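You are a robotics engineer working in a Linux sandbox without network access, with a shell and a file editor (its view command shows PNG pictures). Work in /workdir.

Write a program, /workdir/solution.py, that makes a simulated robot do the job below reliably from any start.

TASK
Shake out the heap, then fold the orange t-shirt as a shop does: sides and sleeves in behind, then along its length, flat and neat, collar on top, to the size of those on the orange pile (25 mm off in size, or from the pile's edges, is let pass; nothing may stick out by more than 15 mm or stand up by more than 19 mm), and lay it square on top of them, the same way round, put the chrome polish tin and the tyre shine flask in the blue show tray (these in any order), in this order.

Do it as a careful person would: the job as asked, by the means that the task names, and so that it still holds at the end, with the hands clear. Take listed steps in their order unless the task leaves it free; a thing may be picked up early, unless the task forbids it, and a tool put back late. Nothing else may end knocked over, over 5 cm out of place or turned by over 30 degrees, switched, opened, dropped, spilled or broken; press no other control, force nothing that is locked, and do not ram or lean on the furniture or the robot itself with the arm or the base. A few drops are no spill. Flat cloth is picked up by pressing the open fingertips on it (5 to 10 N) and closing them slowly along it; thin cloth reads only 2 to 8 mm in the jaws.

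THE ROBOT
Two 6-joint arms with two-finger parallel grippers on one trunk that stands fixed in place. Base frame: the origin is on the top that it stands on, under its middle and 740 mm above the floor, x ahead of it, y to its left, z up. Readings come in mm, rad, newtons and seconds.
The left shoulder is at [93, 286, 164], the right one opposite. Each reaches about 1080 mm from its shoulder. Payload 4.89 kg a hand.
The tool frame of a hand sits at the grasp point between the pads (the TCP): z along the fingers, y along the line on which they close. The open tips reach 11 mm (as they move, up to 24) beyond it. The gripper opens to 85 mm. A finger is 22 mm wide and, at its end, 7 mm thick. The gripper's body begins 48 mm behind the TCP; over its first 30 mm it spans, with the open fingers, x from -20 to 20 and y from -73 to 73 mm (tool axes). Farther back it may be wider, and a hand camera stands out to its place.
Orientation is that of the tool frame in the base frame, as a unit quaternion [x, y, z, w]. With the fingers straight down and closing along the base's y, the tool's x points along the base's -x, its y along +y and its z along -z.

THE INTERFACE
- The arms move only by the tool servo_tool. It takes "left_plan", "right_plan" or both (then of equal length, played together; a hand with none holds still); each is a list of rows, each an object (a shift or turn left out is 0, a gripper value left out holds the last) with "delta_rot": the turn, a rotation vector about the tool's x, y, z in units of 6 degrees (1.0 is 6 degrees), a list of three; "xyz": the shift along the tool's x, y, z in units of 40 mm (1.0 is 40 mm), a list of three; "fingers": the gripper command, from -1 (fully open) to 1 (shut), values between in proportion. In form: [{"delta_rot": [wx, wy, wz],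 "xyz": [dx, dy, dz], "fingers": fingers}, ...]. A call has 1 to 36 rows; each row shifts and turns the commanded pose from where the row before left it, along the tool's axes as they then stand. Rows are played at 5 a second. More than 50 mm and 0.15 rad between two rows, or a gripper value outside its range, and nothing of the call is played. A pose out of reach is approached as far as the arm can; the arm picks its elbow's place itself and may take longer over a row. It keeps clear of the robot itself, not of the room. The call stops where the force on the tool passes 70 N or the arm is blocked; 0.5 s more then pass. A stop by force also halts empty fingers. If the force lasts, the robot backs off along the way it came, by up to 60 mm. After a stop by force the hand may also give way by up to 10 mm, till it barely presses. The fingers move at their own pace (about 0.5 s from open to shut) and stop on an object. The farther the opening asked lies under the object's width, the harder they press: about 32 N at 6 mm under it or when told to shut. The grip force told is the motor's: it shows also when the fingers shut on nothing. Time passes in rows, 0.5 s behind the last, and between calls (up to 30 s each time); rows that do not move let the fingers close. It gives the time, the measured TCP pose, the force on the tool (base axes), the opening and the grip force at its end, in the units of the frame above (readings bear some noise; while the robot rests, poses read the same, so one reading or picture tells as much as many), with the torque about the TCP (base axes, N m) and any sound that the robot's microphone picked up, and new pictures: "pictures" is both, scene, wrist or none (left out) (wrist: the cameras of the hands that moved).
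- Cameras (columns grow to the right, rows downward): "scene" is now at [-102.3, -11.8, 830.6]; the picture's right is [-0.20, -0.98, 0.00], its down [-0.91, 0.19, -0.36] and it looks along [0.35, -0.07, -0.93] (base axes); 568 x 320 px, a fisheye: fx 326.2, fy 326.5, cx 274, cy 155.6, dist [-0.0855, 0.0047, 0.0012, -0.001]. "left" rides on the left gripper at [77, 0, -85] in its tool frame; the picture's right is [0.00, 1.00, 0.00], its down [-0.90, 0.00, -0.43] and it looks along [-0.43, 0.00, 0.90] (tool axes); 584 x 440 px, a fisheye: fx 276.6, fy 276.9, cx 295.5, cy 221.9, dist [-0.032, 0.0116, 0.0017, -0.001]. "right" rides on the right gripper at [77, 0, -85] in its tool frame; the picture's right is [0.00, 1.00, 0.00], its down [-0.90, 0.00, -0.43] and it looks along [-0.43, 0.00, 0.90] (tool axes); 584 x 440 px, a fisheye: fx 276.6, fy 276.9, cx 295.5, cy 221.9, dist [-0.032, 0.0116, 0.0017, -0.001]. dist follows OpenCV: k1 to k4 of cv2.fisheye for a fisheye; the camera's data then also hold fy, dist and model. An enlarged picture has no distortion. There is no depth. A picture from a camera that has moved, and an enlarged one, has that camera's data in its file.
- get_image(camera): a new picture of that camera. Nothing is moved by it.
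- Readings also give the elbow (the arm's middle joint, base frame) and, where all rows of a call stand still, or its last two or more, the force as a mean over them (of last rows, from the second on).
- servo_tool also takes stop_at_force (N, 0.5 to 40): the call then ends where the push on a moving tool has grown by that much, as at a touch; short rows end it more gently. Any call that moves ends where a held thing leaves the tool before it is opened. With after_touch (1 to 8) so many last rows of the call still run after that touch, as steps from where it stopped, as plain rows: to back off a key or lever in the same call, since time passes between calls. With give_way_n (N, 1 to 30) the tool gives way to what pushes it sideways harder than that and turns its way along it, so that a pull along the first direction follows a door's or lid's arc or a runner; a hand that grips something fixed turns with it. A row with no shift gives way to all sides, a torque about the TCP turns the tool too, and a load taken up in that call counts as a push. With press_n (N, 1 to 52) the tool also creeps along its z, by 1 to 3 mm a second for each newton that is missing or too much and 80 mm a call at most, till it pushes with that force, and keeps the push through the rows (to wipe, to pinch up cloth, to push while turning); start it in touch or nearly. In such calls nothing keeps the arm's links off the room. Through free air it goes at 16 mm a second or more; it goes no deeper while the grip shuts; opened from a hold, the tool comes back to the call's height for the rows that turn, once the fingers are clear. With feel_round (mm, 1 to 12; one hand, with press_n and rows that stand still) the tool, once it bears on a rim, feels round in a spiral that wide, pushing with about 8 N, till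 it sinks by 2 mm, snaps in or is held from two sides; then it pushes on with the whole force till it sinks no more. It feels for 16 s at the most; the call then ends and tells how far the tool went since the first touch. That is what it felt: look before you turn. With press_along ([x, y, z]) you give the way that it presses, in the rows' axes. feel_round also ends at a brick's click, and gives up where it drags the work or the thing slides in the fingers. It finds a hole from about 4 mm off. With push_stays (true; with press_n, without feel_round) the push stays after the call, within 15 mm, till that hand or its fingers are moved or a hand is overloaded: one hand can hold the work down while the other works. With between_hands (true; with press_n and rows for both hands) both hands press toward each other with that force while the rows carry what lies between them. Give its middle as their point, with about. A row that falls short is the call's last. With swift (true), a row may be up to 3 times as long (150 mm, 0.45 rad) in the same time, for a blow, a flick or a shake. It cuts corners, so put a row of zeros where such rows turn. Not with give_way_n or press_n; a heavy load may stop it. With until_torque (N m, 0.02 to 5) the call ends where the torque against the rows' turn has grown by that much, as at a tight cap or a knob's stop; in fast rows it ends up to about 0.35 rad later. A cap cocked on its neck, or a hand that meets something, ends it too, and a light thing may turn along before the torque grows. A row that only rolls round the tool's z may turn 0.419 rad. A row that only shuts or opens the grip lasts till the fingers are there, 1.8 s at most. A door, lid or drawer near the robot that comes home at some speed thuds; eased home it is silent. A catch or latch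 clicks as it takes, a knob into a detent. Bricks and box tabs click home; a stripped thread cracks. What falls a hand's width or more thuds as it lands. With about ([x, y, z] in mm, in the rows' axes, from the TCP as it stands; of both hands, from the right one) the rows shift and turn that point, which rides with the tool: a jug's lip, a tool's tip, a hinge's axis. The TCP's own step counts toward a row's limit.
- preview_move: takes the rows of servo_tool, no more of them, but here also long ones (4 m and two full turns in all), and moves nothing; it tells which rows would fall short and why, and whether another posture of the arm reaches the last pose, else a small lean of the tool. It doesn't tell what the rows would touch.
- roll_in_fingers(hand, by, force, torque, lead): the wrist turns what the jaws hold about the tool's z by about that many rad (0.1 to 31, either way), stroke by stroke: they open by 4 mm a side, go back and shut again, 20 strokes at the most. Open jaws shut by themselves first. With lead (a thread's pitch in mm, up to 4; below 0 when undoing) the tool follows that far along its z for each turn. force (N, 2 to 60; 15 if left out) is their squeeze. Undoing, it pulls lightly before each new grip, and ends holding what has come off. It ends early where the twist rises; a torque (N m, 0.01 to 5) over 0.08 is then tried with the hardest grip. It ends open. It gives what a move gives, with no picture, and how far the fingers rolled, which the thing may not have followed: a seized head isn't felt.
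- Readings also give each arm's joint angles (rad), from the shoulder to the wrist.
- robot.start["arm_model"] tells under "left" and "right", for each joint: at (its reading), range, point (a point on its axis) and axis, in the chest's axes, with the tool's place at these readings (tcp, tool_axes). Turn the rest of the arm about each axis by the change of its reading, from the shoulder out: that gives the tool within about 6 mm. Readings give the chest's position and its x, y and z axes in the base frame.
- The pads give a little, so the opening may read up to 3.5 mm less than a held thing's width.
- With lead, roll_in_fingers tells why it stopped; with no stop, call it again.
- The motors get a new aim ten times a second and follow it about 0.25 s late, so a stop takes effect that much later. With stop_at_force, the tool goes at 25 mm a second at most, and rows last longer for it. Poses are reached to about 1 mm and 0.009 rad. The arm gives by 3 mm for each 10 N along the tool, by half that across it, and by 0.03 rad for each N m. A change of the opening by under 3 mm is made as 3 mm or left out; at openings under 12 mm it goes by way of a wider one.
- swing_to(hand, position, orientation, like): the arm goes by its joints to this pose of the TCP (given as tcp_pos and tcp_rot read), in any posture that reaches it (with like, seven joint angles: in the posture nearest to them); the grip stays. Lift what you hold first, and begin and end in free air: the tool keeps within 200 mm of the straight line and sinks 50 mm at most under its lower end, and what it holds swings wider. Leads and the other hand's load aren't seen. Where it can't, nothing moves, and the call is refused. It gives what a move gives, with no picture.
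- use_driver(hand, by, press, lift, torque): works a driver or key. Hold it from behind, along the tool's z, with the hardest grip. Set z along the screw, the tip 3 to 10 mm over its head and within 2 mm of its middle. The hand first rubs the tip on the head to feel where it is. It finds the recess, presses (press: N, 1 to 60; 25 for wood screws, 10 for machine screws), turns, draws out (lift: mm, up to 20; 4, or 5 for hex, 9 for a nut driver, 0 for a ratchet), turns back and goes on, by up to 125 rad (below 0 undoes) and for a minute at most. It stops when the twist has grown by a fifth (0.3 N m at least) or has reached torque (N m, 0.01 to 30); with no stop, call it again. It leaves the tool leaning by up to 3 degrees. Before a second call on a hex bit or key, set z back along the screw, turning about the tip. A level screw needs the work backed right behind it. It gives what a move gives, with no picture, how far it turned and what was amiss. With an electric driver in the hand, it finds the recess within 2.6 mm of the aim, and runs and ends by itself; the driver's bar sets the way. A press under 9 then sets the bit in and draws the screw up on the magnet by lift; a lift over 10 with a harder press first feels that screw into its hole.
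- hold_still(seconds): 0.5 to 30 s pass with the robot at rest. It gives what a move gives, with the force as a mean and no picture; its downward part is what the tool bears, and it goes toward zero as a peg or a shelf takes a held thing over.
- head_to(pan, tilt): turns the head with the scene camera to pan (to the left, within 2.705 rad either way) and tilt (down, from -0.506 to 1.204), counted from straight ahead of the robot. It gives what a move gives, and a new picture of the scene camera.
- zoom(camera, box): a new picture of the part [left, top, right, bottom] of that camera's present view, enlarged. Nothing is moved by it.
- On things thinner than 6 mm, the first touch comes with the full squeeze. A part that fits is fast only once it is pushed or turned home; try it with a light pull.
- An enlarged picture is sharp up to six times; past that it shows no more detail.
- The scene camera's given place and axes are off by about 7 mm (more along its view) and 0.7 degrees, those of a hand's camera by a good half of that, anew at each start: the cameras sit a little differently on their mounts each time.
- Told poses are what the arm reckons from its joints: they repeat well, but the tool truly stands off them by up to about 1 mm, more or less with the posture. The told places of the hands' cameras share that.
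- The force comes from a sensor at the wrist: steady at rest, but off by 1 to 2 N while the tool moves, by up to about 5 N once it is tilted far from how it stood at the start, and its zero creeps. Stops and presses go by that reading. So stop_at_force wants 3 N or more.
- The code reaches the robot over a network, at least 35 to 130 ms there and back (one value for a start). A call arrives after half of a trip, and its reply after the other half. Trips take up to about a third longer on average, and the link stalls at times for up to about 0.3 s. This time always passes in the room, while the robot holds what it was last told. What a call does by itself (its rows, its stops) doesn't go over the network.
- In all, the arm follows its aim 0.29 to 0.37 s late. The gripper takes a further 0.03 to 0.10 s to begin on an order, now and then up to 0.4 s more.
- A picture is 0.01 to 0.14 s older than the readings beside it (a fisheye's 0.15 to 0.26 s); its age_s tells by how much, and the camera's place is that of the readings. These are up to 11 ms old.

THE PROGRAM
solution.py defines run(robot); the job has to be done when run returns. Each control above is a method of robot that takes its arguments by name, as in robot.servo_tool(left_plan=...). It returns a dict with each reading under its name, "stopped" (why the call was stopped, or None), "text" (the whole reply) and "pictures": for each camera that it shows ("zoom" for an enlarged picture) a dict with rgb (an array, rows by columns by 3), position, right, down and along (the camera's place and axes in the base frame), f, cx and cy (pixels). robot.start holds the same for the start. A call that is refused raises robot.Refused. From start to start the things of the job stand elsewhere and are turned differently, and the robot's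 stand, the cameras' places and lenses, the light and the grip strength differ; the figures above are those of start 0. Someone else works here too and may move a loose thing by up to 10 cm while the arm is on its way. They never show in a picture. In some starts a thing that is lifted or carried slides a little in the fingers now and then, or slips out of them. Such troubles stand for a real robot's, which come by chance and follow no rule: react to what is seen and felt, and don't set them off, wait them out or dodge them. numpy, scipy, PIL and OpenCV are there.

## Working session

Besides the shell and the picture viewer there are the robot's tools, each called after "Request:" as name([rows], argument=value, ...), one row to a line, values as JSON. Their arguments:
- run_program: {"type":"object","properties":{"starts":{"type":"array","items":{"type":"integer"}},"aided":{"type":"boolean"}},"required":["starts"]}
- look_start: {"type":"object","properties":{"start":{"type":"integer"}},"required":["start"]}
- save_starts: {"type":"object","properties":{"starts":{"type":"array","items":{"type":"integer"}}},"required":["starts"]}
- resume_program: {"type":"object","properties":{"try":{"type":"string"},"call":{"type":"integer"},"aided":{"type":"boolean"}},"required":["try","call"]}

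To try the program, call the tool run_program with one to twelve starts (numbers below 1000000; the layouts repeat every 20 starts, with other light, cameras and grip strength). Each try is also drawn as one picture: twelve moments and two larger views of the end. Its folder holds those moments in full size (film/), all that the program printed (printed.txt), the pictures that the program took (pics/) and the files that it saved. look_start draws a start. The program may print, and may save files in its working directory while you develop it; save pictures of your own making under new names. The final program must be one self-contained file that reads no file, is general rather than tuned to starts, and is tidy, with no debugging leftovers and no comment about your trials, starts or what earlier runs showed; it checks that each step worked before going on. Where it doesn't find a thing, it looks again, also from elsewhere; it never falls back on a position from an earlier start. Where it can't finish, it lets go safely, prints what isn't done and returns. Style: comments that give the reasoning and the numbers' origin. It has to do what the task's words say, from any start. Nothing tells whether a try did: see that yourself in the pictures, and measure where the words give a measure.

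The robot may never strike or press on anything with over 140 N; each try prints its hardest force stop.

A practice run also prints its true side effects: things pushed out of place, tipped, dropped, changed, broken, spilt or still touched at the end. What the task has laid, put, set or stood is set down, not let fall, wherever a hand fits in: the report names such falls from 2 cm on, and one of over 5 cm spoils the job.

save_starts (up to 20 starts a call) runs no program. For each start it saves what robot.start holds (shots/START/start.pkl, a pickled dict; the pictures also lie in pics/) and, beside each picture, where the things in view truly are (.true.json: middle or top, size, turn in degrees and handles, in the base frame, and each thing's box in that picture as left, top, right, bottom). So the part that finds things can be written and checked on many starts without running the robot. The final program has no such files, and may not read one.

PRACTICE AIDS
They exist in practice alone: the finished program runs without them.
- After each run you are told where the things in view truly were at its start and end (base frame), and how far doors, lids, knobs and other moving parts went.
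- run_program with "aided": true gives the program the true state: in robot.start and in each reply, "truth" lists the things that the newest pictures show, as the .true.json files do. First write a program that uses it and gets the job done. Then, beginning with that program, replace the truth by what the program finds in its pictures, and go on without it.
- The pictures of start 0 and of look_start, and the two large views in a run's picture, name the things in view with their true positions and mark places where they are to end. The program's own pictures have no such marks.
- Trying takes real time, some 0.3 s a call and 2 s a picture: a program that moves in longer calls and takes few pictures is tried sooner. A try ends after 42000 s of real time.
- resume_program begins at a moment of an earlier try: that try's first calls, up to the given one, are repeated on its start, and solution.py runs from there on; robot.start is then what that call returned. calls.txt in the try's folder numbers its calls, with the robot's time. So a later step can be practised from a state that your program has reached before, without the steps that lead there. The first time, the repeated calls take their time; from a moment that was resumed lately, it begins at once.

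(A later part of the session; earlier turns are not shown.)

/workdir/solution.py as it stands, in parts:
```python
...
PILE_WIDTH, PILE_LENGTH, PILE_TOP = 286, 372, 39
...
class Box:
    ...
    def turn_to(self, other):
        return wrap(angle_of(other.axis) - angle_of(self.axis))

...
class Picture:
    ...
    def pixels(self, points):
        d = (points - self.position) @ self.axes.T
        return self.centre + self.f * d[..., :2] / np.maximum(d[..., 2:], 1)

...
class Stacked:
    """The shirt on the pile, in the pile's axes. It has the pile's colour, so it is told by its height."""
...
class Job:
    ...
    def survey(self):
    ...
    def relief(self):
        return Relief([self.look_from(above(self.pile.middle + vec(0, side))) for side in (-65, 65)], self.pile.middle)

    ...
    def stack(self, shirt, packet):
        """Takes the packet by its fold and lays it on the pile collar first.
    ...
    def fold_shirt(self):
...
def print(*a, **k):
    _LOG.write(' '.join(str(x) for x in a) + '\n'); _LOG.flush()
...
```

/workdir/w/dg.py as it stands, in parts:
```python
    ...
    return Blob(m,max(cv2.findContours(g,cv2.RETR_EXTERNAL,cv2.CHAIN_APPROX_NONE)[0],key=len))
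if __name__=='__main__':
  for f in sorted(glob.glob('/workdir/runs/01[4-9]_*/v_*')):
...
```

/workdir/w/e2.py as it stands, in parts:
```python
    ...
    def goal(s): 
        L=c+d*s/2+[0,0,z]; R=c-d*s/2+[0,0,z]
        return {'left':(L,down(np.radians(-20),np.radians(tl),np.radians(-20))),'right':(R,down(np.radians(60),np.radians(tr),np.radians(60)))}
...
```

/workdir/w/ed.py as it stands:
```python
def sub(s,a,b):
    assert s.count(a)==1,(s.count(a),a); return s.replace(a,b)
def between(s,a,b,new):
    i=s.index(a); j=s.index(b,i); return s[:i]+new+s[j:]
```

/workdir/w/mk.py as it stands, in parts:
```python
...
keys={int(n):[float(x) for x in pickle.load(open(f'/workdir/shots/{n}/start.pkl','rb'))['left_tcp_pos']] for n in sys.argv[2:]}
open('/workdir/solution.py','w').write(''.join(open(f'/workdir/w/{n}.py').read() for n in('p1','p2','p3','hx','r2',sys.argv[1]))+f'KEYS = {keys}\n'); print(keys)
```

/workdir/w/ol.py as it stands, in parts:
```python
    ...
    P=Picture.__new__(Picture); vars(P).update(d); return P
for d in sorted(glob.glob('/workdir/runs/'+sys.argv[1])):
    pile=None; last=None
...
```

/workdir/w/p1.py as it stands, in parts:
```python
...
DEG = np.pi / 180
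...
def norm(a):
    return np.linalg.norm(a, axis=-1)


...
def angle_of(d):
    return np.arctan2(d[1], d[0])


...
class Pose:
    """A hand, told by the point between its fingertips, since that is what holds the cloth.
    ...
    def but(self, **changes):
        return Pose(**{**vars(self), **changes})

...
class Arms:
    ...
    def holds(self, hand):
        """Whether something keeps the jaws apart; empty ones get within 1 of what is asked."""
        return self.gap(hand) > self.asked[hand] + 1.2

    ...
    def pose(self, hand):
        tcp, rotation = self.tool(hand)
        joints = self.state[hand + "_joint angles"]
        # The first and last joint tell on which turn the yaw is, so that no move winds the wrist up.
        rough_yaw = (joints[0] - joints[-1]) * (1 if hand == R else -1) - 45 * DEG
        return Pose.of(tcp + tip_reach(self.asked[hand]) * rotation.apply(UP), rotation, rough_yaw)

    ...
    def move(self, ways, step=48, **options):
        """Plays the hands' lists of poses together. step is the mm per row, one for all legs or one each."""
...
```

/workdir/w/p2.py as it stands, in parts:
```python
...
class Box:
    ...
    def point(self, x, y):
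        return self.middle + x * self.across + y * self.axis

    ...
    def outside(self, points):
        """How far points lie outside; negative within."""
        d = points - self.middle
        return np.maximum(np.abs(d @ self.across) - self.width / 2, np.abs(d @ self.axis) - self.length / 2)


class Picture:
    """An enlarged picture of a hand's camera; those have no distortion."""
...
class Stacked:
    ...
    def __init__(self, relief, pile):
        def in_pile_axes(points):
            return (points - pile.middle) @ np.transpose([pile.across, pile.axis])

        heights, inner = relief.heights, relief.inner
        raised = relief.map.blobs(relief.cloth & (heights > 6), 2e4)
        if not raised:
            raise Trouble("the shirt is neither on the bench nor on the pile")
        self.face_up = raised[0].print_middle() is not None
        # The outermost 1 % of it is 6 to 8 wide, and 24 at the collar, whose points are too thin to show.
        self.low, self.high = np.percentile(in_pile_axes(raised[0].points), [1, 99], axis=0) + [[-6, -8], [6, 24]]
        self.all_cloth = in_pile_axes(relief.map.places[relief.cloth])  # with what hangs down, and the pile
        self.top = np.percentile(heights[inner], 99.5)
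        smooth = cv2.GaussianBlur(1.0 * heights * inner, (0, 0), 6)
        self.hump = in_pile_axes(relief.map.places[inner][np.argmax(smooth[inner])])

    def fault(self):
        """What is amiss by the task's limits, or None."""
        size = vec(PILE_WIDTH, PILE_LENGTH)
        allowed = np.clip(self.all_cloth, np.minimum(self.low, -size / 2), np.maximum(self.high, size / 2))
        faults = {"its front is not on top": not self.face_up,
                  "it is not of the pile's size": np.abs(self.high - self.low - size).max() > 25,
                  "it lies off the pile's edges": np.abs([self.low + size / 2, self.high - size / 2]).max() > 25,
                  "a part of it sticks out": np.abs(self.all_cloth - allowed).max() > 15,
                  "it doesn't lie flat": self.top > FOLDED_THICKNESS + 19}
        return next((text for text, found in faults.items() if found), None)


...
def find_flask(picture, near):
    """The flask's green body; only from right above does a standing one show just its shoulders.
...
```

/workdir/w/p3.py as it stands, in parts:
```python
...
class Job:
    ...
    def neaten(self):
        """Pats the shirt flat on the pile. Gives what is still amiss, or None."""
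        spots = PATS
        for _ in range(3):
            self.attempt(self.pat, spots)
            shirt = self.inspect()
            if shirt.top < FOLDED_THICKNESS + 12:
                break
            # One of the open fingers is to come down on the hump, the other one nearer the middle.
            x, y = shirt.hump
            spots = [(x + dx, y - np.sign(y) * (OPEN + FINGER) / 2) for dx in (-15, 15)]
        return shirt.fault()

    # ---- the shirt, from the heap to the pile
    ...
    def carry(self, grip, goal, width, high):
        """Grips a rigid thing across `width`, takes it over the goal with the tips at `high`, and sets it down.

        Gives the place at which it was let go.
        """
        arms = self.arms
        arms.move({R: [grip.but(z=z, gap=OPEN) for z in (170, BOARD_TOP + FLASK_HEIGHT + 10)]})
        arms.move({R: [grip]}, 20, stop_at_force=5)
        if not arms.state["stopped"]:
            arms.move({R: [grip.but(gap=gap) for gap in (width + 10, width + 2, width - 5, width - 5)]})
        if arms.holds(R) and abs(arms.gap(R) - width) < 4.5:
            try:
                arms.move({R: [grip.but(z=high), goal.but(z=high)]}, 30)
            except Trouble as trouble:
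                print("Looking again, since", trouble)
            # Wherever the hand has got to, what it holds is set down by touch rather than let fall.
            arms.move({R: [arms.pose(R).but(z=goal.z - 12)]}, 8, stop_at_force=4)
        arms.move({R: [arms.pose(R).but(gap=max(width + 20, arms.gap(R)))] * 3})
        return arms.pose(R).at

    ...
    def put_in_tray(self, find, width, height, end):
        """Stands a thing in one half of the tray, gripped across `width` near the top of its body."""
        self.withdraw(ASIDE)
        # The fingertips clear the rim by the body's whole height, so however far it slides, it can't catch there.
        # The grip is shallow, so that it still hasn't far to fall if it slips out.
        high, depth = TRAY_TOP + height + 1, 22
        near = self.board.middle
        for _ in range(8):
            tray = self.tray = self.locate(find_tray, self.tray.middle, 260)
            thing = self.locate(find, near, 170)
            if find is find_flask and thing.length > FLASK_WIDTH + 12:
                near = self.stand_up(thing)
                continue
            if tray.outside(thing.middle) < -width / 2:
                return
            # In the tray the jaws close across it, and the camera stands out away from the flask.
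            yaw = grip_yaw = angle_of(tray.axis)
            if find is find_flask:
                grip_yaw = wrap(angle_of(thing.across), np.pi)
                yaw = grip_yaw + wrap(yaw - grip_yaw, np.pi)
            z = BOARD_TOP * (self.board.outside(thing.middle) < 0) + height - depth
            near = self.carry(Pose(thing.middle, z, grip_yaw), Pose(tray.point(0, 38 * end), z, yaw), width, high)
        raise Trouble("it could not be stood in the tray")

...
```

View /workdir/w/t.png

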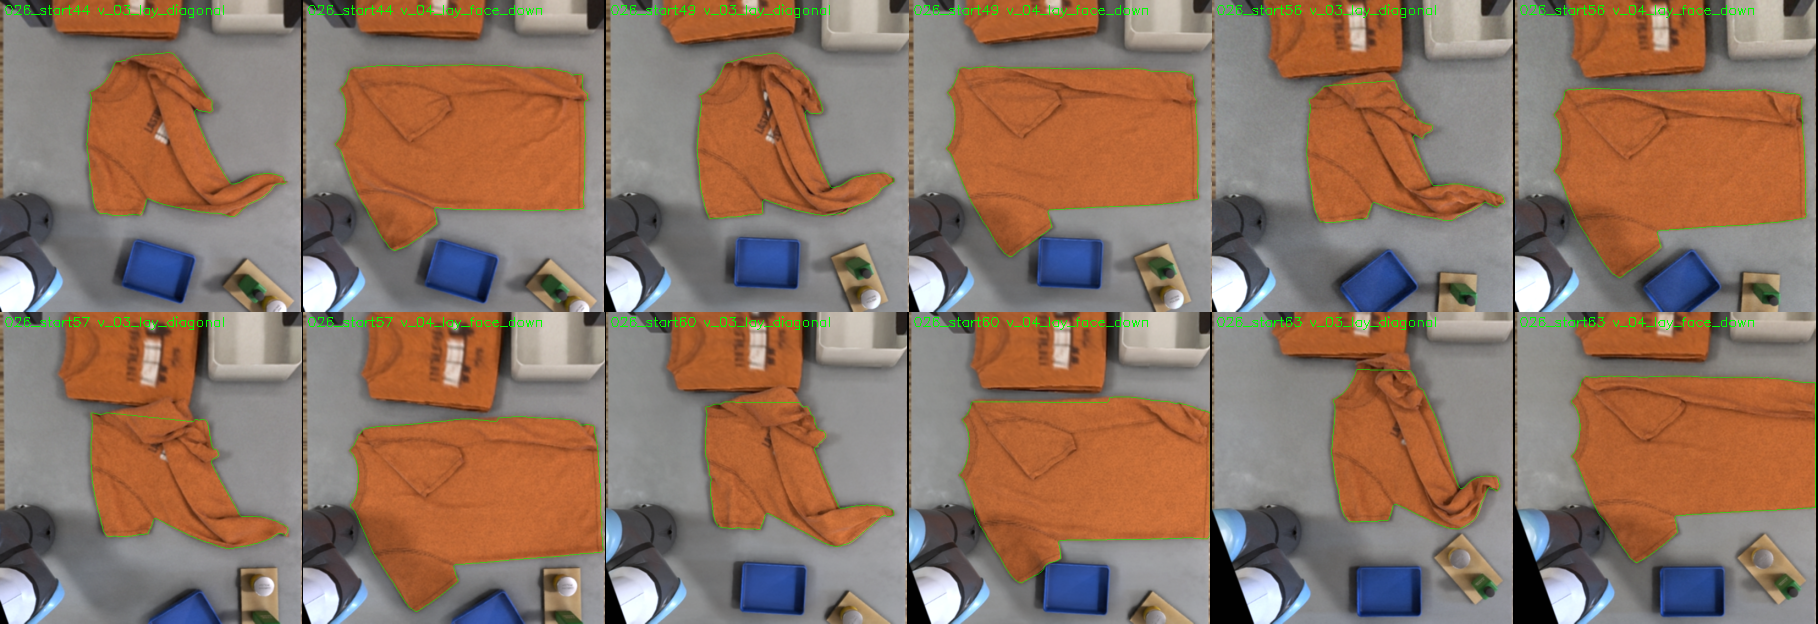

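```bash
cd /workdir && python3 - <<'E'
exec(open('w/ed.py').read())
s=open('w/p3.py').read()
s=sub(s,'''            # Wherever the hand has got to, what it holds is set down by touch rather than let fall.
            arms.move({R: [arms.pose(R).but(z=goal.z - 12)]}, 8, stop_at_force=4)
''','''            if arms.holds(R):  # wherever the hand has got to, the thing is set down by touch rather than let fall
                arms.move({R: [arms.pose(R).but(z=goal.z - 18)]}, 8, stop_at_force=4)
''')
s=sub(s,'''            if tray.outside(thing.middle) < -width / 2:
                return
''','''            goal = tray.point(0, 38 * end)
            # The tin may stand anywhere in the tray, but the flask has to leave the other half free for it.
            if norm(thing.middle - goal) < 20 or find is find_tin and tray.outside(thing.middle) < -20:
                return
''')
s=sub(s,"Pose(tray.point(0, 38 * end), z, yaw)","Pose(goal, z, yaw)")
s=sub(s,'''        return shirt.fault()
''','''        print("On the pile the t-shirt measures {:.0f} x {:.0f} x {:.0f} mm.".format(*shirt.size, shirt.top))
        return shirt.fault()
''')
open('w/p3.py','w').write(s)
s=open('w/p2.py').read()
s=sub(s,"        self.all_cloth = in","        self.size = self.high - self.low\n        self.all_cloth = in")
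s=sub(s,"np.abs(self.high - self.low - size)","np.abs(self.size - size)")
open('w/p2.py','w').write(s)
E
awk 'length>120' w/p[123].py; cat w/p1.py w/p2.py w/p3.py > solution.py; python3 -c "import solution"; cp solution.py w/final_028.py
```

```text
(no output)
```

Request:
run_program(starts=[101,102,105,107,108,111,112,113,114,115,118,119])

```text
start 101: the program ran to its end; ended at 387 s after 197 calls; force stops 0; side effects: none; picture: runs/028_start101/film.png
truly, at the start (base frame, mm): orange t-shirt middle [590.0, 262.0, 44.0], its own corners (two of the hem, then the upper outer ends) [[518.0, 323.0, 4.0], [611.0, 268.0, 2.0], [444.0, 230.0, 12.0], [583.0, 353.0, 1.0]], the middle of its top edge [645.0, 162.0, 5.0], 12% lying open; chrome polish tin middle [396.0, -99.0, 28.0], turned -179.0 degrees; meet tray top [226.0, 59.0, 4.0], turned 45.0 degrees; tyre shine flask middle [397.0, -189.0, 62.0], turned -179.0 degrees; folded orange t-shirt middle [649.0, 654.0, 29.0], turned 59.0 degrees; folded orange t-shirt middle [656.0, 656.0, 10.0], turned 56.0 degrees; polish board middle [396.0, -144.0, 5.0], turned -179.0 degrees; white washing tub middle [964.0, 452.0, 40.0], turned 45.0 degrees
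truly, at the end (base frame, mm): orange t-shirt middle [669.0, 641.0, 51.0], its own corners (two of the hem, then the upper outer ends) [[494.0, 624.0, 44.0], [598.0, 750.0, 44.0], [590.0, 684.0, 49.0], [618.0, 680.0, 58.0]], the middle of its top edge [514.0, 743.0, 41.0], 30% lying open; chrome polish tin middle [251.0, 29.0, 22.0], turned -180.0 degrees; meet tray top [226.0, 59.0, 4.0], turned 45.0 degrees; tyre shine flask middle [194.0, 84.0, 56.0], turned -136.0 degrees; polish board middle [396.0, -144.0, 5.0], turned -179.0 degrees
On the pile the t-shirt measures 299 x 356 x 34 mm.

start 102: the program ran to its end; ended at 365 s after 197 calls; force stops 0; side effects: none; picture: runs/028_start102/film.png
truly, at the start (base frame, mm): orange t-shirt middle [590.0, 262.0, 44.0], its own corners (two of the hem, then the upper outer ends) [[518.0, 323.0, 4.0], [611.0, 268.0, 2.0], [444.0, 230.0, 12.0], [583.0, 353.0, 1.0]], the middle of its top edge [645.0, 162.0, 5.0], 12% lying open; chrome polish tin middle [373.0, -91.0, 28.0], turned -140.0 degrees; meet tray top [221.0, 37.0, 4.0], turned 14.0 degrees; tyre shine flask middle [431.0, -160.0, 62.0], turned -140.0 degrees; folded orange t-shirt middle [649.0, 627.0, 29.0], turned 35.0 degrees; folded orange t-shirt middle [657.0, 626.0, 10.0], turned 32.0 degrees; polish board middle [402.0, -125.0, 5.0], turned -140.0 degrees
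truly, at the end (base frame, mm): orange t-shirt middle [673.0, 598.0, 51.0], its own corners (two of the hem, then the upper outer ends) [[507.0, 633.0, 46.0], [638.0, 712.0, 44.0], [608.0, 682.0, 46.0], [660.0, 667.0, 56.0]], the middle of its top edge [557.0, 744.0, 41.0], 30% lying open; chrome polish tin middle [230.0, 0.0, 22.0], turned -140.0 degrees; meet tray top [221.0, 37.0, 4.0], turned 14.0 degrees; tyre shine flask middle [212.0, 73.0, 56.0], turned -166.0 degrees; polish board middle [402.0, -125.0, 5.0], turned -140.0 degrees
On the pile the t-shirt measures 299 x 371 x 32 mm.

start 105: the program ran to its end; ended at 361 s after 187 calls; force stops 0; side effects: none; picture: runs/028_start105/film.png
truly, at the start (base frame, mm): orange t-shirt middle [590.0, 262.0, 44.0], its own corners (two of the hem, then the upper outer ends) [[518.0, 323.0, 4.0], [611.0, 268.0, 2.0], [444.0, 230.0, 12.0], [583.0, 353.0, 1.0]], the middle of its top edge [645.0, 162.0, 5.0], 12% lying open; chrome polish tin middle [451.0, -154.0, 28.0], turned 103.0 degrees; meet tray top [237.0, 10.0, 4.0], turned 59.0 degrees; tyre shine flask middle [363.0, -175.0, 62.0], turned 103.0 degrees; polish board middle [407.0, -164.0, 5.0], turned 103.0 degrees; folded orange t-shirt middle [656.0, 621.0, 29.0], turned 44.0 degrees; white washing tub middle [934.0, 428.0, 40.0], turned 45.0 degrees; folded orange t-shirt middle [664.0, 621.0, 10.0], turned 41.0 degrees
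truly, at the end (base frame, mm): orange t-shirt middle [681.0, 589.0, 50.0], its own corners (two of the hem, then the upper outer ends) [[568.0, 656.0, 43.0], [642.0, 735.0, 46.0], [616.0, 663.0, 53.0], [633.0, 620.0, 56.0]], the middle of its top edge [560.0, 722.0, 41.0], 30% lying open; chrome polish tin middle [267.0, -13.0, 22.0], turned 104.0 degrees; meet tray top [237.0, 10.0, 4.0], turned 59.0 degrees; tyre shine flask middle [204.0, 26.0, 56.0], turned 59.0 degrees; polish board middle [407.0, -165.0, 5.0], turned 103.0 degrees
On the pile the t-shirt measures 302 x 361 x 30 mm.

start 107: the program ran to its end; ended at 386 s after 198 calls; force stops 0; side effects: none; picture: runs/028_start107/film.png
truly, at the start (base frame, mm): orange t-shirt middle [590.0, 262.0, 44.0], its own corners (two of the hem, then the upper outer ends) [[518.0, 323.0, 4.0], [611.0, 268.0, 2.0], [444.0, 230.0, 12.0], [583.0, 353.0, 1.0]], the middle of its top edge [645.0, 162.0, 5.0], 12% lying open; chrome polish tin middle [394.0, -140.0, 28.0], turned -66.0 degrees; meet tray top [228.0, 49.0, 4.0], turned 27.0 degrees; tyre shine flask middle [476.0, -103.0, 62.0], turned -66.0 degrees; polish board middle [435.0, -121.0, 5.0], turned -66.0 degrees
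truly, at the end (base frame, mm): orange t-shirt middle [714.0, 631.0, 52.0], its own corners (two of the hem, then the upper outer ends) [[581.0, 664.0, 46.0], [662.0, 759.0, 41.0], [645.0, 686.0, 48.0], [658.0, 667.0, 60.0]], the middle of its top edge [583.0, 755.0, 41.0], 30% lying open; chrome polish tin middle [243.0, 16.0, 22.0], turned -66.0 degrees; meet tray top [228.0, 49.0, 4.0], turned 27.0 degrees; tyre shine flask middle [208.0, 83.0, 56.0], turned -153.0 degrees; polish board middle [435.0, -121.0, 5.0], turned -66.0 degrees
On the pile the t-shirt measures 300 x 366 x 34 mm.

start 108: the program ran to its end; ended at 373 s after 197 calls; force stops 0; side effects: none; picture: runs/028_start108/film.png
truly, at the start (base frame, mm): orange t-shirt middle [590.0, 262.0, 44.0], its own corners (two of the hem, then the upper outer ends) [[518.0, 323.0, 4.0], [611.0, 268.0, 2.0], [444.0, 230.0, 12.0], [583.0, 353.0, 1.0]], the middle of its top edge [645.0, 162.0, 5.0], 12% lying open; chrome polish tin middle [383.0, -77.0, 28.0], turned -162.0 degrees; meet tray top [257.0, 59.0, 4.0], turned 40.0 degrees; tyre shine flask middle [410.0, -162.0, 62.0], turned -162.0 degrees; polish board middle [397.0, -119.0, 5.0], turned -162.0 degrees; folded orange t-shirt middle [631.0, 632.0, 29.0], turned 48.0 degrees; folded orange t-shirt middle [639.0, 633.0, 10.0], turned 45.0 degrees
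truly, at the end (base frame, mm): orange t-shirt middle [652.0, 618.0, 51.0], its own corners (two of the hem, then the upper outer ends) [[509.0, 630.0, 41.0], [597.0, 725.0, 45.0], [590.0, 660.0, 51.0], [624.0, 690.0, 62.0]], the middle of its top edge [524.0, 748.0, 41.0], 29% lying open; chrome polish tin middle [282.0, 29.0, 22.0], turned -163.0 degrees; meet tray top [257.0, 59.0, 4.0], turned 40.0 degrees; tyre shine flask middle [232.0, 89.0, 56.0], turned -141.0 degrees; polish board middle [397.0, -119.0, 5.0], turned -162.0 degrees
On the pile the t-shirt measures 291 x 367 x 32 mm.

start 111: the program ran to its end; ended at 391 s after 204 calls; force stops 0; side effects: none; picture: runs/028_start111/film.png
truly, at the start (base frame, mm): orange t-shirt middle [590.0, 262.0, 44.0], its own corners (two of the hem, then the upper outer ends) [[518.0, 323.0, 4.0], [611.0, 268.0, 2.0], [444.0, 230.0, 12.0], [583.0, 353.0, 1.0]], the middle of its top edge [645.0, 162.0, 5.0], 12% lying open; chrome polish tin middle [476.0, -60.0, 28.0], turned 135.0 degrees; meet tray top [247.0, 82.0, 4.0], turned 19.0 degrees; tyre shine flask middle [412.0, -124.0, 62.0], turned 135.0 degrees; polish board middle [444.0, -92.0, 5.0], turned 135.0 degrees; folded orange t-shirt middle [667.0, 630.0, 29.0], turned 43.0 degrees; folded orange t-shirt middle [675.0, 630.0, 10.0], turned 40.0 degrees; white washing tub middle [933.0, 411.0, 40.0], turned 43.0 degrees
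truly, at the end (base frame, mm): orange t-shirt middle [692.0, 618.0, 51.0], its own corners (two of the hem, then the upper outer ends) [[513.0, 662.0, 49.0], [659.0, 736.0, 44.0], [600.0, 684.0, 42.0], [652.0, 674.0, 56.0]], the middle of its top edge [560.0, 744.0, 41.0], 30% lying open; chrome polish tin middle [255.0, 45.0, 22.0], turned 135.0 degrees; meet tray top [247.0, 82.0, 4.0], turned 19.0 degrees; tyre shine flask middle [230.0, 116.0, 56.0], turned -161.0 degrees
On the pile the t-shirt measures 297 x 368 x 30 mm.
Looking again, since a move was stopped: stopped in row 7 (right hand): the held thing left the tool; the commanded pose is now the measured one

start 112: the program ran to its end; ended at 376 s after 199 calls; force stops 0; side effects: none; picture: runs/028_start112/film.png
truly, at the start (base frame, mm): orange t-shirt middle [590.0, 262.0, 44.0], its own corners (two of the hem, then the upper outer ends) [[518.0, 323.0, 4.0], [611.0, 268.0, 2.0], [444.0, 230.0, 12.0], [583.0, 353.0, 1.0]], the middle of its top edge [645.0, 162.0, 5.0], 12% lying open; chrome polish tin middle [332.0, -179.0, 28.0], turned -45.0 degrees; meet tray top [225.0, 51.0, 4.0], turned 62.0 degrees; tyre shine flask middle [395.0, -115.0, 62.0], turned -45.0 degrees; polish board middle [364.0, -147.0, 5.0], turned -45.0 degrees
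truly, at the end (base frame, mm): orange t-shirt middle [643.0, 597.0, 51.0], its own corners (two of the hem, then the upper outer ends) [[516.0, 669.0, 45.0], [609.0, 725.0, 44.0], [595.0, 655.0, 46.0], [575.0, 659.0, 52.0]], the middle of its top edge [546.0, 755.0, 41.0], 31% lying open; chrome polish tin middle [256.0, 30.0, 22.0], turned -44.0 degrees; meet tray top [225.0, 51.0, 4.0], turned 62.0 degrees; tyre shine flask middle [192.0, 64.0, 56.0], turned -118.0 degrees; polish board middle [364.0, -147.0, 5.0], turned -45.0 degrees
On the pile the t-shirt measures 304 x 361 x 32 mm.

start 113: the program ran to its end; ended at 392 s after 198 calls; force stops 0; side effects: none; picture: runs/028_start113/film.png
truly, at the start (base frame, mm): orange t-shirt middle [590.0, 262.0, 44.0], its own corners (two of the hem, then the upper outer ends) [[518.0, 323.0, 4.0], [611.0, 268.0, 2.0], [444.0, 230.0, 12.0], [583.0, 353.0, 1.0]], the middle of its top edge [645.0, 162.0, 5.0], 12% lying open; chrome polish tin middle [337.0, -89.0, 28.0], turned -129.0 degrees; meet tray top [246.0, 53.0, 4.0], turned 21.0 degrees; tyre shine flask middle [407.0, -146.0, 62.0], turned -129.0 degrees; polish board middle [372.0, -117.0, 5.0], turned -129.0 degrees
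truly, at the end (base frame, mm): orange t-shirt middle [674.0, 621.0, 51.0], its own corners (two of the hem, then the upper outer ends) [[500.0, 641.0, 43.0], [649.0, 762.0, 43.0], [617.0, 706.0, 48.0], [627.0, 662.0, 54.0]], the middle of its top edge [562.0, 758.0, 41.0], 29% lying open; chrome polish tin middle [259.0, 19.0, 22.0], turned -129.0 degrees; meet tray top [246.0, 53.0, 4.0], turned 21.0 degrees; tyre shine flask middle [234.0, 89.0, 56.0], turned -160.0 degrees; polish board middle [372.0, -117.0, 5.0], turned -129.0 degrees
On the pile the t-shirt measures 296 x 357 x 36 mm.

start 114: the program ran to its end; ended at 378 s after 197 calls; force stops 0; side effects: none; picture: runs/028_start114/film.png
truly, at the start (base frame, mm): orange t-shirt middle [590.0, 262.0, 44.0], its own corners (two of the hem, then the upper outer ends) [[518.0, 323.0, 4.0], [611.0, 268.0, 2.0], [444.0, 230.0, 12.0], [583.0, 353.0, 1.0]], the middle of its top edge [645.0, 162.0, 5.0], 12% lying open; chrome polish tin middle [437.0, -135.0, 28.0], turned 145.0 degrees; meet tray top [250.0, 8.0, 4.0], turned 70.0 degrees; tyre shine flask middle [386.0, -208.0, 62.0], turned 145.0 degrees; polish board middle [412.0, -172.0, 5.0], turned 145.0 degrees; folded orange t-shirt middle [679.0, 639.0, 29.0], turned 49.0 degrees; white washing tub middle [956.0, 440.0, 40.0], turned 49.0 degrees; folded orange t-shirt middle [687.0, 640.0, 10.0], turned 47.0 degrees
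truly, at the end (base frame, mm): orange t-shirt middle [709.0, 617.0, 52.0], its own corners (two of the hem, then the upper outer ends) [[564.0, 641.0, 44.0], [670.0, 749.0, 44.0], [669.0, 660.0, 51.0], [662.0, 653.0, 55.0]], the middle of its top edge [571.0, 748.0, 41.0], 30% lying open; chrome polish tin middle [282.0, -7.0, 22.0], turned 147.0 degrees; meet tray top [250.0, 8.0, 4.0], turned 70.0 degrees; tyre shine flask middle [216.0, 15.0, 56.0], turned 72.0 degrees; polish board middle [411.0, -172.0, 5.0], turned 145.0 degrees
On the pile the t-shirt measures 301 x 369 x 34 mm.

start 115: the program ran to its end; ended at 378 s after 199 calls; force stops 0; side effects: none; picture: runs/028_start115/film.png
truly, at the start (base frame, mm): orange t-shirt middle [570.0, 218.0, 44.0], its own corners (two of the hem, then the upper outer ends) [[642.0, 158.0, 4.0], [549.0, 213.0, 2.0], [715.0, 250.0, 12.0], [576.0, 128.0, 1.0]], the middle of its top edge [515.0, 318.0, 5.0], 12% lying open; chrome polish tin middle [397.0, -198.0, 28.0], turned 29.0 degrees; meet tray top [246.0, 84.0, 4.0], turned 29.0 degrees; tyre shine flask middle [353.0, -120.0, 62.0], turned 29.0 degrees; polish board middle [375.0, -159.0, 5.0], turned 29.0 degrees; folded orange t-shirt middle [676.0, 681.0, 29.0], turned 52.0 degrees; folded orange t-shirt middle [684.0, 683.0, 10.0], turned 49.0 degrees; white washing tub middle [961.0, 449.0, 40.0], turned 43.0 degrees
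truly, at the end (base frame, mm): orange t-shirt middle [696.0, 661.0, 51.0], its own corners (two of the hem, then the upper outer ends) [[542.0, 692.0, 43.0], [648.0, 795.0, 43.0], [637.0, 695.0, 49.0], [659.0, 687.0, 53.0]], the middle of its top edge [542.0, 762.0, 41.0], 30% lying open; chrome polish tin middle [265.0, 51.0, 22.0], turned 29.0 degrees; meet tray top [246.0, 84.0, 4.0], turned 29.0 degrees; tyre shine flask middle [227.0, 118.0, 56.0], turned 29.0 degrees; polish board middle [375.0, -159.0, 5.0], turned 29.0 degrees
On the pile the t-shirt measures 295 x 370 x 34 mm.

start 118: the program ran to its end; ended at 547 s after 277 calls; force stops 0; side effects: none; picture: runs/028_start118/film.png
truly, at the start (base frame, mm): orange t-shirt middle [570.0, 218.0, 44.0], its own corners (two of the hem, then the upper outer ends) [[642.0, 158.0, 4.0], [549.0, 213.0, 2.0], [715.0, 250.0, 12.0], [576.0, 128.0, 1.0]], the middle of its top edge [515.0, 318.0, 5.0], 12% lying open; chrome polish tin middle [434.0, -20.0, 28.0], turned 130.0 degrees; meet tray top [225.0, 40.0, 4.0], turned 72.0 degrees; tyre shine flask middle [365.0, -78.0, 62.0], turned 130.0 degrees; polish board middle [400.0, -49.0, 5.0], turned 130.0 degrees; blue show tray middle [225.0, 40.0, 15.0], turned 72.0 degrees
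truly, at the end (base frame, mm): orange t-shirt middle [672.0, 629.0, 50.0], its own corners (two of the hem, then the upper outer ends) [[508.0, 699.0, 44.0], [662.0, 759.0, 46.0], [616.0, 702.0, 45.0], [609.0, 692.0, 56.0]], the middle of its top edge [581.0, 790.0, 41.0], 30% lying open; chrome polish tin middle [434.0, -20.0, 28.0], turned 130.0 degrees; meet tray top [222.0, 42.0, 4.0], turned 71.0 degrees; tyre shine flask middle [185.0, 55.0, 56.0], turned -109.0 degrees
On the pile the t-shirt measures 297 x 372 x 34 mm.
Looking again, since a move was stopped: stopped in row 8 (right hand): the held thing left the tool; the commanded pose is now the measured one
Looking again, since a move was stopped: stopped in row 15 (right hand): the held thing left the tool; the commanded pose is now the measured one
Looking again, since a move was stopped: stopped in row 8 (right hand): the held thing left the tool; the commanded pose is now the measured one
Stopped, since it could not be stood in the tray. Not done: putting the flask in the tray, putting the tin in the tray

start 119: the program ran to its end; ended at 381 s after 198 calls; force stops 0; side effects: none; picture: runs/028_start119/film.png
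truly, at the start (base frame, mm): orange t-shirt middle [590.0, 262.0, 44.0], its own corners (two of the hem, then the upper outer ends) [[518.0, 323.0, 4.0], [611.0, 268.0, 2.0], [444.0, 230.0, 12.0], [583.0, 353.0, 1.0]], the middle of its top edge [645.0, 162.0, 5.0], 12% lying open; chrome polish tin middle [409.0, -158.0, 28.0], turned 49.0 degrees; meet tray top [247.0, 30.0, 4.0], turned 33.0 degrees; tyre shine flask middle [341.0, -99.0, 62.0], turned 49.0 degrees; polish board middle [375.0, -128.0, 5.0], turned 49.0 degrees
truly, at the end (base frame, mm): orange t-shirt middle [659.0, 610.0, 51.0], its own corners (two of the hem, then the upper outer ends) [[533.0, 657.0, 41.0], [638.0, 759.0, 41.0], [611.0, 677.0, 46.0], [591.0, 641.0, 52.0]], the middle of its top edge [540.0, 754.0, 41.0], 30% lying open; chrome polish tin middle [267.0, -2.0, 22.0], turned 44.0 degrees; meet tray top [247.0, 30.0, 4.0], turned 33.0 degrees; tyre shine flask middle [225.0, 62.0, 56.0], turned 33.0 degrees; polish board middle [375.0, -128.0, 5.0], turned 49.0 degrees
On the pile the t-shirt measures 303 x 361 x 32 mm.
```

```bash
cd /workdir; sed -n '150,$p' runs/028_start118/calls.txt | grep -vE "hold_still|zoom" | cut -c1-170 | head -70; cat runs/028_start118/printed.txt; ls runs/028_start118/pics/*.png | wc -l
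```

```text
152 328.3 s servo_tool
153 330.5 s servo_tool
156 334.1 s servo_tool
159 336.9 s servo_tool
162 340.8 s servo_tool
163 344.6 s servo_tool
164 346.2 s servo_tool
165 348.6 s servo_tool
166 350.1 s servo_tool
167 352.1 s servo_tool
170 354.6 s servo_tool
173 357.2 s servo_tool
176 359.8 s servo_tool
179 362.3 s servo_tool
182 366.7 s servo_tool
183 371.9 s servo_tool
184 373.5 s servo_tool
185 377.1 s servo_tool
186 380.7 s servo_tool
187 382.2 s servo_tool
188 385.0 s servo_tool
191 389.1 s servo_tool
194 392.6 s servo_tool
197 398.6 s servo_tool
198 403.9 s servo_tool
199 405.5 s servo_tool
200 409.3 s servo_tool
201 410.8 s servo_tool
202 413.4 s servo_tool
205 417.5 s servo_tool
208 421.0 s servo_tool
211 427.0 s servo_tool
212 431.5 s servo_tool
213 433.0 s servo_tool
214 435.8 s servo_tool
217 439.9 s servo_tool
220 443.5 s servo_tool
223 446.0 s servo_tool
226 449.8 s servo_tool
227 455.0 s servo_tool
228 456.6 s servo_tool
229 458.4 s servo_tool
230 461.9 s servo_tool
231 463.4 s servo_tool
232 466.3 s servo_tool
235 470.4 s servo_tool
238 473.9 s servo_tool
241 479.9 s servo_tool
242 485.2 s servo_tool
243 486.9 s servo_tool
244 490.9 s servo_tool
245 493.3 s servo_tool
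246 494.7 s servo_tool
247 497.3 s servo_tool
250 501.4 s servo_tool
253 505.9 s servo_tool
254 509.2 s servo_tool
255 510.8 s servo_tool
256 513.3 s servo_tool
257 514.7 s servo_tool
258 516.5 s servo_tool
261 519.3 s servo_tool
264 521.9 s servo_tool
267 524.5 s servo_tool
270 530.4 s servo_tool
271 533.6 s servo_tool
272 535.3 s servo_tool
273 538.7 s servo_tool
274 542.1 s servo_tool
275 543.5 s servo_tool
On the pile the t-shirt measures 297 x 372 x 34 mm.
Looking again, since a move was stopped: stopped in row 8 (right hand): the held thing left the tool; the commanded pose is now the measured one
Looking again, since a move was stopped: stopped in row 15 (right hand): the held thing left the tool; the commanded pose is now the measured one
Looking again, since a move was stopped: stopped in row 8 (right hand): the held thing left the tool; the commanded pose is now the measured one
Stopped, since it could not be stood in the tray. Not done: putting the flask in the tray, putting the tin in the tray
59
```

```bash
cd /workdir && python3 - <<'E'
import pickle,glob,re,json
exec(open('w/p1.py').read()+open('w/p2.py').read())
np.set_printoptions(precision=0,suppress=True)
def load(f):
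    j=json.load(open(f[:-3]+'json')); j['rgb']=cv2.imread(f)[:,:,::-1].copy(); return Picture(j,np.zeros(3))
ims=[]
for f in sorted(glob.glob('runs/028_start118/pics/*zoom.png'))[-32:]:
    P=load(f)
    if P.position[2]>450: continue
    b=find_flask(P,P.position[:2]); print(f[-12:],P.position,b and (b.middle,round(angle_of(b.axis)/DEG),round(b.width),round(b.length)))
    im=cv2.resize(P.rgb[:,:,::-1],(260,260),interpolation=cv2.INTER_AREA); cv2.putText(im,f[-12:-9],(4,14),0,0.5,(0,255,0),1); ims.append(im)
ims+=[0*ims[0]]*(-len(ims)%7)
cv2.imwrite('w/t.png',np.vstack([np.hstack(ims[i:i+7]) for i in range(0,len(ims),7)]))
E
```

```text
188_zoom.png [ 181. -131.  355.] (array([ 202., -291.]), -93, 29, 74)
191_zoom.png [ 249. -318.  266.] (array([ 203., -315.]), 84, 29, 42)
194_zoom.png [ 202. -315.  264.] (array([ 202., -315.]), 85, 28, 42)
203_zoom.png [ 184. -132.  355.] (array([ 123., -243.]), 135, 25, 69)
206_zoom.png [ 180. -180.  264.] (array([ 130., -244.]), -45, 16, 59)
209_zoom.png [ 131. -245.  265.] (array([ 105., -275.]), 145, 33, 61)
213_zoom.png [ 105. -274.  266.] (array([  97., -285.]), 145, 32, 61)
216_zoom.png [  96. -284.  265.] (array([  95., -288.]), 145, 32, 61)
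226_zoom.png [ 185. -129.  356.] None
229_zoom.png [ 467. -339.  265.] (array([ 466., -326.]), 90, 31, 60)
232_zoom.png [ 467. -328.  264.] (array([ 466., -324.]), 90, 31, 60)
241_zoom.png [ 185. -128.  355.] (array([ 392., -226.]), 25, 23, 45)
244_zoom.png [ 465. -317.  263.] (array([ 465., -300.]), 90, 30, 60)
247_zoom.png [ 465. -302.  265.] (array([ 465., -296.]), 90, 30, 60)
254_zoom.png [ 183. -131.  355.] (array([ 345., -247.]), -90, 45, 49)
257_zoom.png [ 463. -289.  264.] (array([ 414., -295.]), 86, 32, 61)
260_zoom.png [ 415. -296.  265.] (array([ 400., -297.]), 86, 31, 61)
263_zoom.png [ 398. -296.  265.] (array([ 395., -297.]), 86, 31, 61)
273_zoom.png [ 186. -128.  355.] None
276_zoom.png [ 464. -340.  266.] (array([ 465., -326.]), 90, 30, 60)
280_zoom.png [ 465. -326.  265.] (array([ 465., -321.]), 90, 30, 60)
289_zoom.png [ 183. -129.  354.] None
293_zoom.png [ 466. -315.  266.] (array([ 464., -324.]), 0, 26, 39)
301_zoom.png [ 184. -130.  355.] (array([ 355., -240.]), 25, 27, 43)
304_zoom.png [ 339. -226.  264.] (array([ 399., -273.]), 5, 41, 51)
307_zoom.png [ 398. -272.  265.] (array([ 410., -283.]), 5, 27, 40)
310_zoom.png [ 409. -282.  265.] (array([ 411., -283.]), 4, 27, 40)
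```

View /workdir/w/t.png

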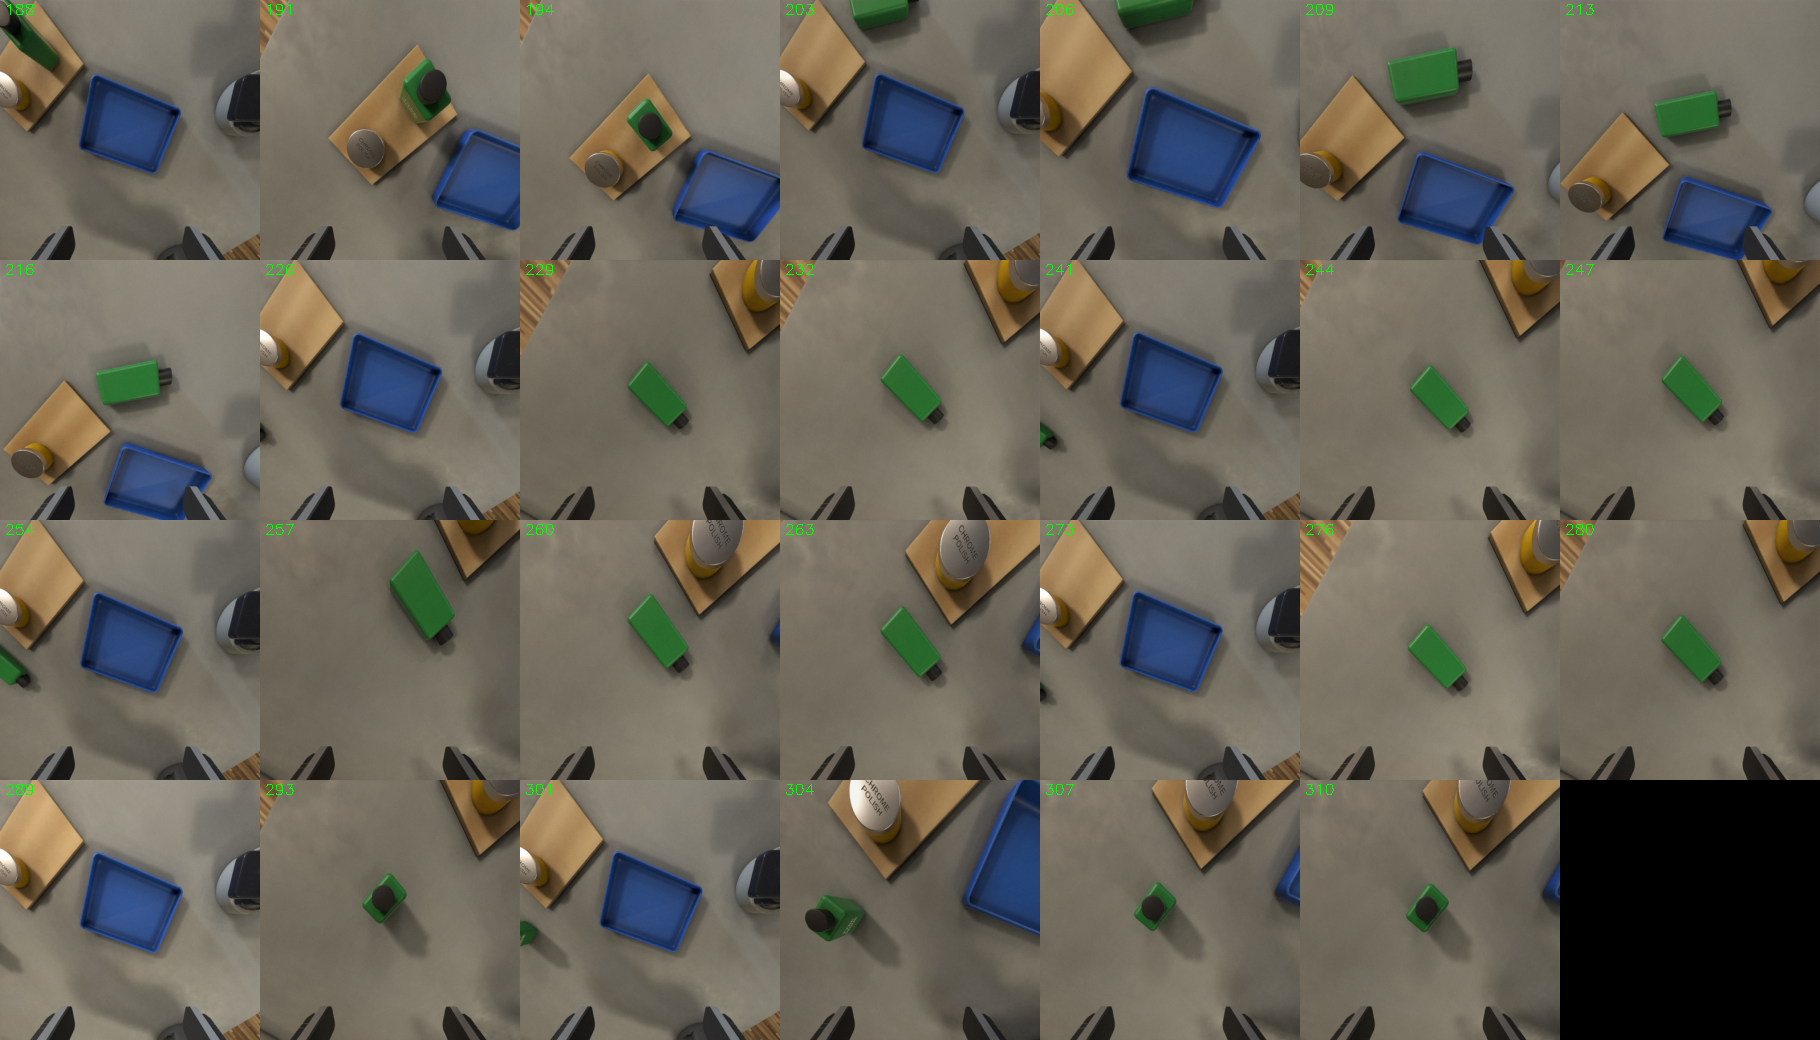

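```bash
cd /workdir && grep -h "found Box" runs/021_*/log.txt | grep -oE "[0-9]+x[56][0-9]" | sort | uniq -c | tr '\n' ' '; cat > w/rp.py <<'E'
# rp.py 'NNN_*': replays the saved pictures of unaided runs, and draws the shirt on the pile
import sys,glob,json,re
from multiprocessing import Pool
import numpy as np,cv2
np.set_printoptions(precision=0,suppress=True)
def one(d):
    S={}; exec(open(d+'/solution.py').read(),S); globals().update({k:v for k,v in S.items() if not k.startswith('__')}); out=[]; last=[]; acts=[]
    S['print']=lambda *a: None
    fs=iter(sorted(glob.glob(d+'/pics/*zoom.png')))
    class A:
        move=lambda *a,**k: None; holds=lambda *a: True; pose=lambda *a: Pose((400,0),300,0)
    S['Arms']=lambda r: A()
    def picture(self,hand):
        f=next(fs); j=json.load(open(f[:-3]+'json')); j['rgb']=cv2.imread(f)[:,:,::-1].copy(); self.last=Picture(j,self.shift*(hand==L)); return self.last
    Job.picture=picture
    for n in 'withdraw take lay slide_shirt pat put_down'.split(): setattr(Job,n,lambda *a,**k: None)
    Job.slide_pile=lambda s,g: setattr(s,'pile',g)
    def inspect(s):
        r=s.relief(); t=Stacked(r,s.pile); last[:]=r,t,s.pile; out.append(int(t.top)); return t
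    Job.inspect=inspect
    na=Job.next_action
    def nxt(s,sh):
        a=na(s,sh); acts.append(a[0].__name__[:6] if a else 'shake')
        if a and a[0].__name__=='stack': acts.append('%dx%d'%(a[2].width,a[2].length))
        return a
    Job.next_action=nxt
    job=Job(None)
    try: job.survey(); job.fold_shirt()
    except Exception as e: acts.append(repr(e))
    if not last: return d+' '+' '.join(acts),np.zeros((460,720,3),np.uint8)
    r,t,p=last
    g=np.stack(np.meshgrid(np.arange(-180,180),np.arange(230,-230,-1)),-1); pl=p.middle+g[...,:1]*p.across+g[...,1:]*p.axis
    P=r.map.picture; im=cv2.remap(P.rgb,P.pixels(np.dstack([pl,np.full(pl.shape[:2],PILE_TOP+12)])).astype(np.float32),None,cv2.INTER_CUBIC)[:,:,::-1].copy()
    c=((pl-r.map.low)/2).astype(np.float32); H=cv2.remap(np.float32(r.heights),c,None,1); col=cv2.applyColorMap(np.uint8(np.clip(H/45,0,1)*255),cv2.COLORMAP_TURBO); col[cv2.remap(np.uint8(r.cloth),c,None,0)==0]=0
    for x in(im,col): cv2.rectangle(x,(180-143,230-186),(180+143,230+186),(255,255,255),1); cv2.rectangle(x,(180-168,230-211),(180+168,230+211),(0,0,255),1)
    cv2.putText(im,d.split('start')[1],(16,14),0,0.55,(0,255,0),2)
    return '%s %s | low %s high %s tops %s %s | pile back %s %.0fdeg'%(d.split('/')[-1],' '.join(acts[3:]),t.low,t.high,out,t.fault(),job.pile.middle-job.home.middle,job.home.turn_to(job.pile)/DEG),np.hstack([im,col])
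if __name__=='__main__':
    with Pool(2,maxtasksperchild=1) as pool: res=pool.map(one,sorted(glob.glob('/workdir/runs/'+sys.argv[1])),1)
    ims=[cv2.resize(r[1],None,fx=2/3,fy=2/3,interpolation=cv2.INTER_AREA) for r in res]; ims+=[0*ims[0]]*(-len(ims)%4)
    print('\n'.join(r[0] for r in res)); cv2.imwrite('/workdir/w/t.png',np.vstack([np.hstack(ims[i:i+4]) for i in range(0,len(ims),4)]))
E
python3 w/rp.py '028_*' | sed 's/fold_s //; s/turn_p/t/g; s/fold_h/h/g'
```

```text
      2 21x63       3 22x63       3 22x64       4 23x64       1 24x64       2 24x65       1 25x65       1 27x68       1 29x59       2 30x60       1 30x61       1 31x54       2 31x60       3 31x61       1 38x62       1 38x63      18 52x52 028_start101 h t t stack 280x352 | low [-147. -187.] high [151. 169.] tops [36, 38, 34] None | pile back [-1. -2.] 1deg
028_start102 h t t stack 282x359 | low [-150. -194.] high [149. 178.] tops [36, 34, 32] None | pile back [ -4. -13.] 1deg
028_start105 h t t stack 291x352 | low [-145.65899629 -191.17265034] high [156.25354068 169.67315436] tops [32, 30] None | pile back [ -1.75057597 -18.75607327] -1deg
028_start107 h t t stack 283x348 | low [-145.70757537 -190.70492401] high [154.49902367 175.02758588] tops [38, 38, 34] None | pile back [  3.96513325 -12.11518868] -3deg
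028_start108 h t t stack 276x357 | low [-142.33270191 -190.12788196] high [148.59524129 176.72209038] tops [36, 38, 32] None | pile back [ 2.70856068 -5.326474  ] -1deg
028_start111 h t t stack 275x353 | low [-141.68733341 -190.03131144] high [154.98478557 177.84753922] tops [32, 30] None | pile back [ 5.42622717 -6.8628532 ] -0deg
028_start112 h t t stack 286x356 | low [-153.61342983 -187.06184726] high [149.91900022 173.45824512] tops [38, 34, 32] None | pile back [-5.12107089 -5.15120467] 1deg
028_start113 h t t stack 283x353 | low [-143.72530935 -192.45404998] high [152.66363836 164.2936637 ] tops [40, 36, 36] None | pile back [  4.60139619 -12.57224741] -1deg
028_start114 h t t stack 285x351 | low [-146.75421038 -185.01220842] high [154.50874379 183.70158544] tops [38, 36, 34] None | pile back [ 4.37417229 -9.06239983] -4deg
028_start115 h t t stack 277x352 | low [-148.88883798 -189.65437745] high [146.14541187 180.48384922] tops [40, 36, 34] None | pile back [-6.90447674 -5.77957628] 1deg
028_start118 h t t stack 275x361 | low [-145.25137294 -193.40719563] high [152.22308738 178.90598032] tops [34, 34, 34] None | pile back [ 4.94492046 -6.07721486] 2deg
028_start119 h t t stack 290x357 | low [-147.49429969 -187.06486997] high [155.60740879 173.81984075] tops [36, 34, 32] None | pile back [5.21093092 0.48836136] 5deg
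```

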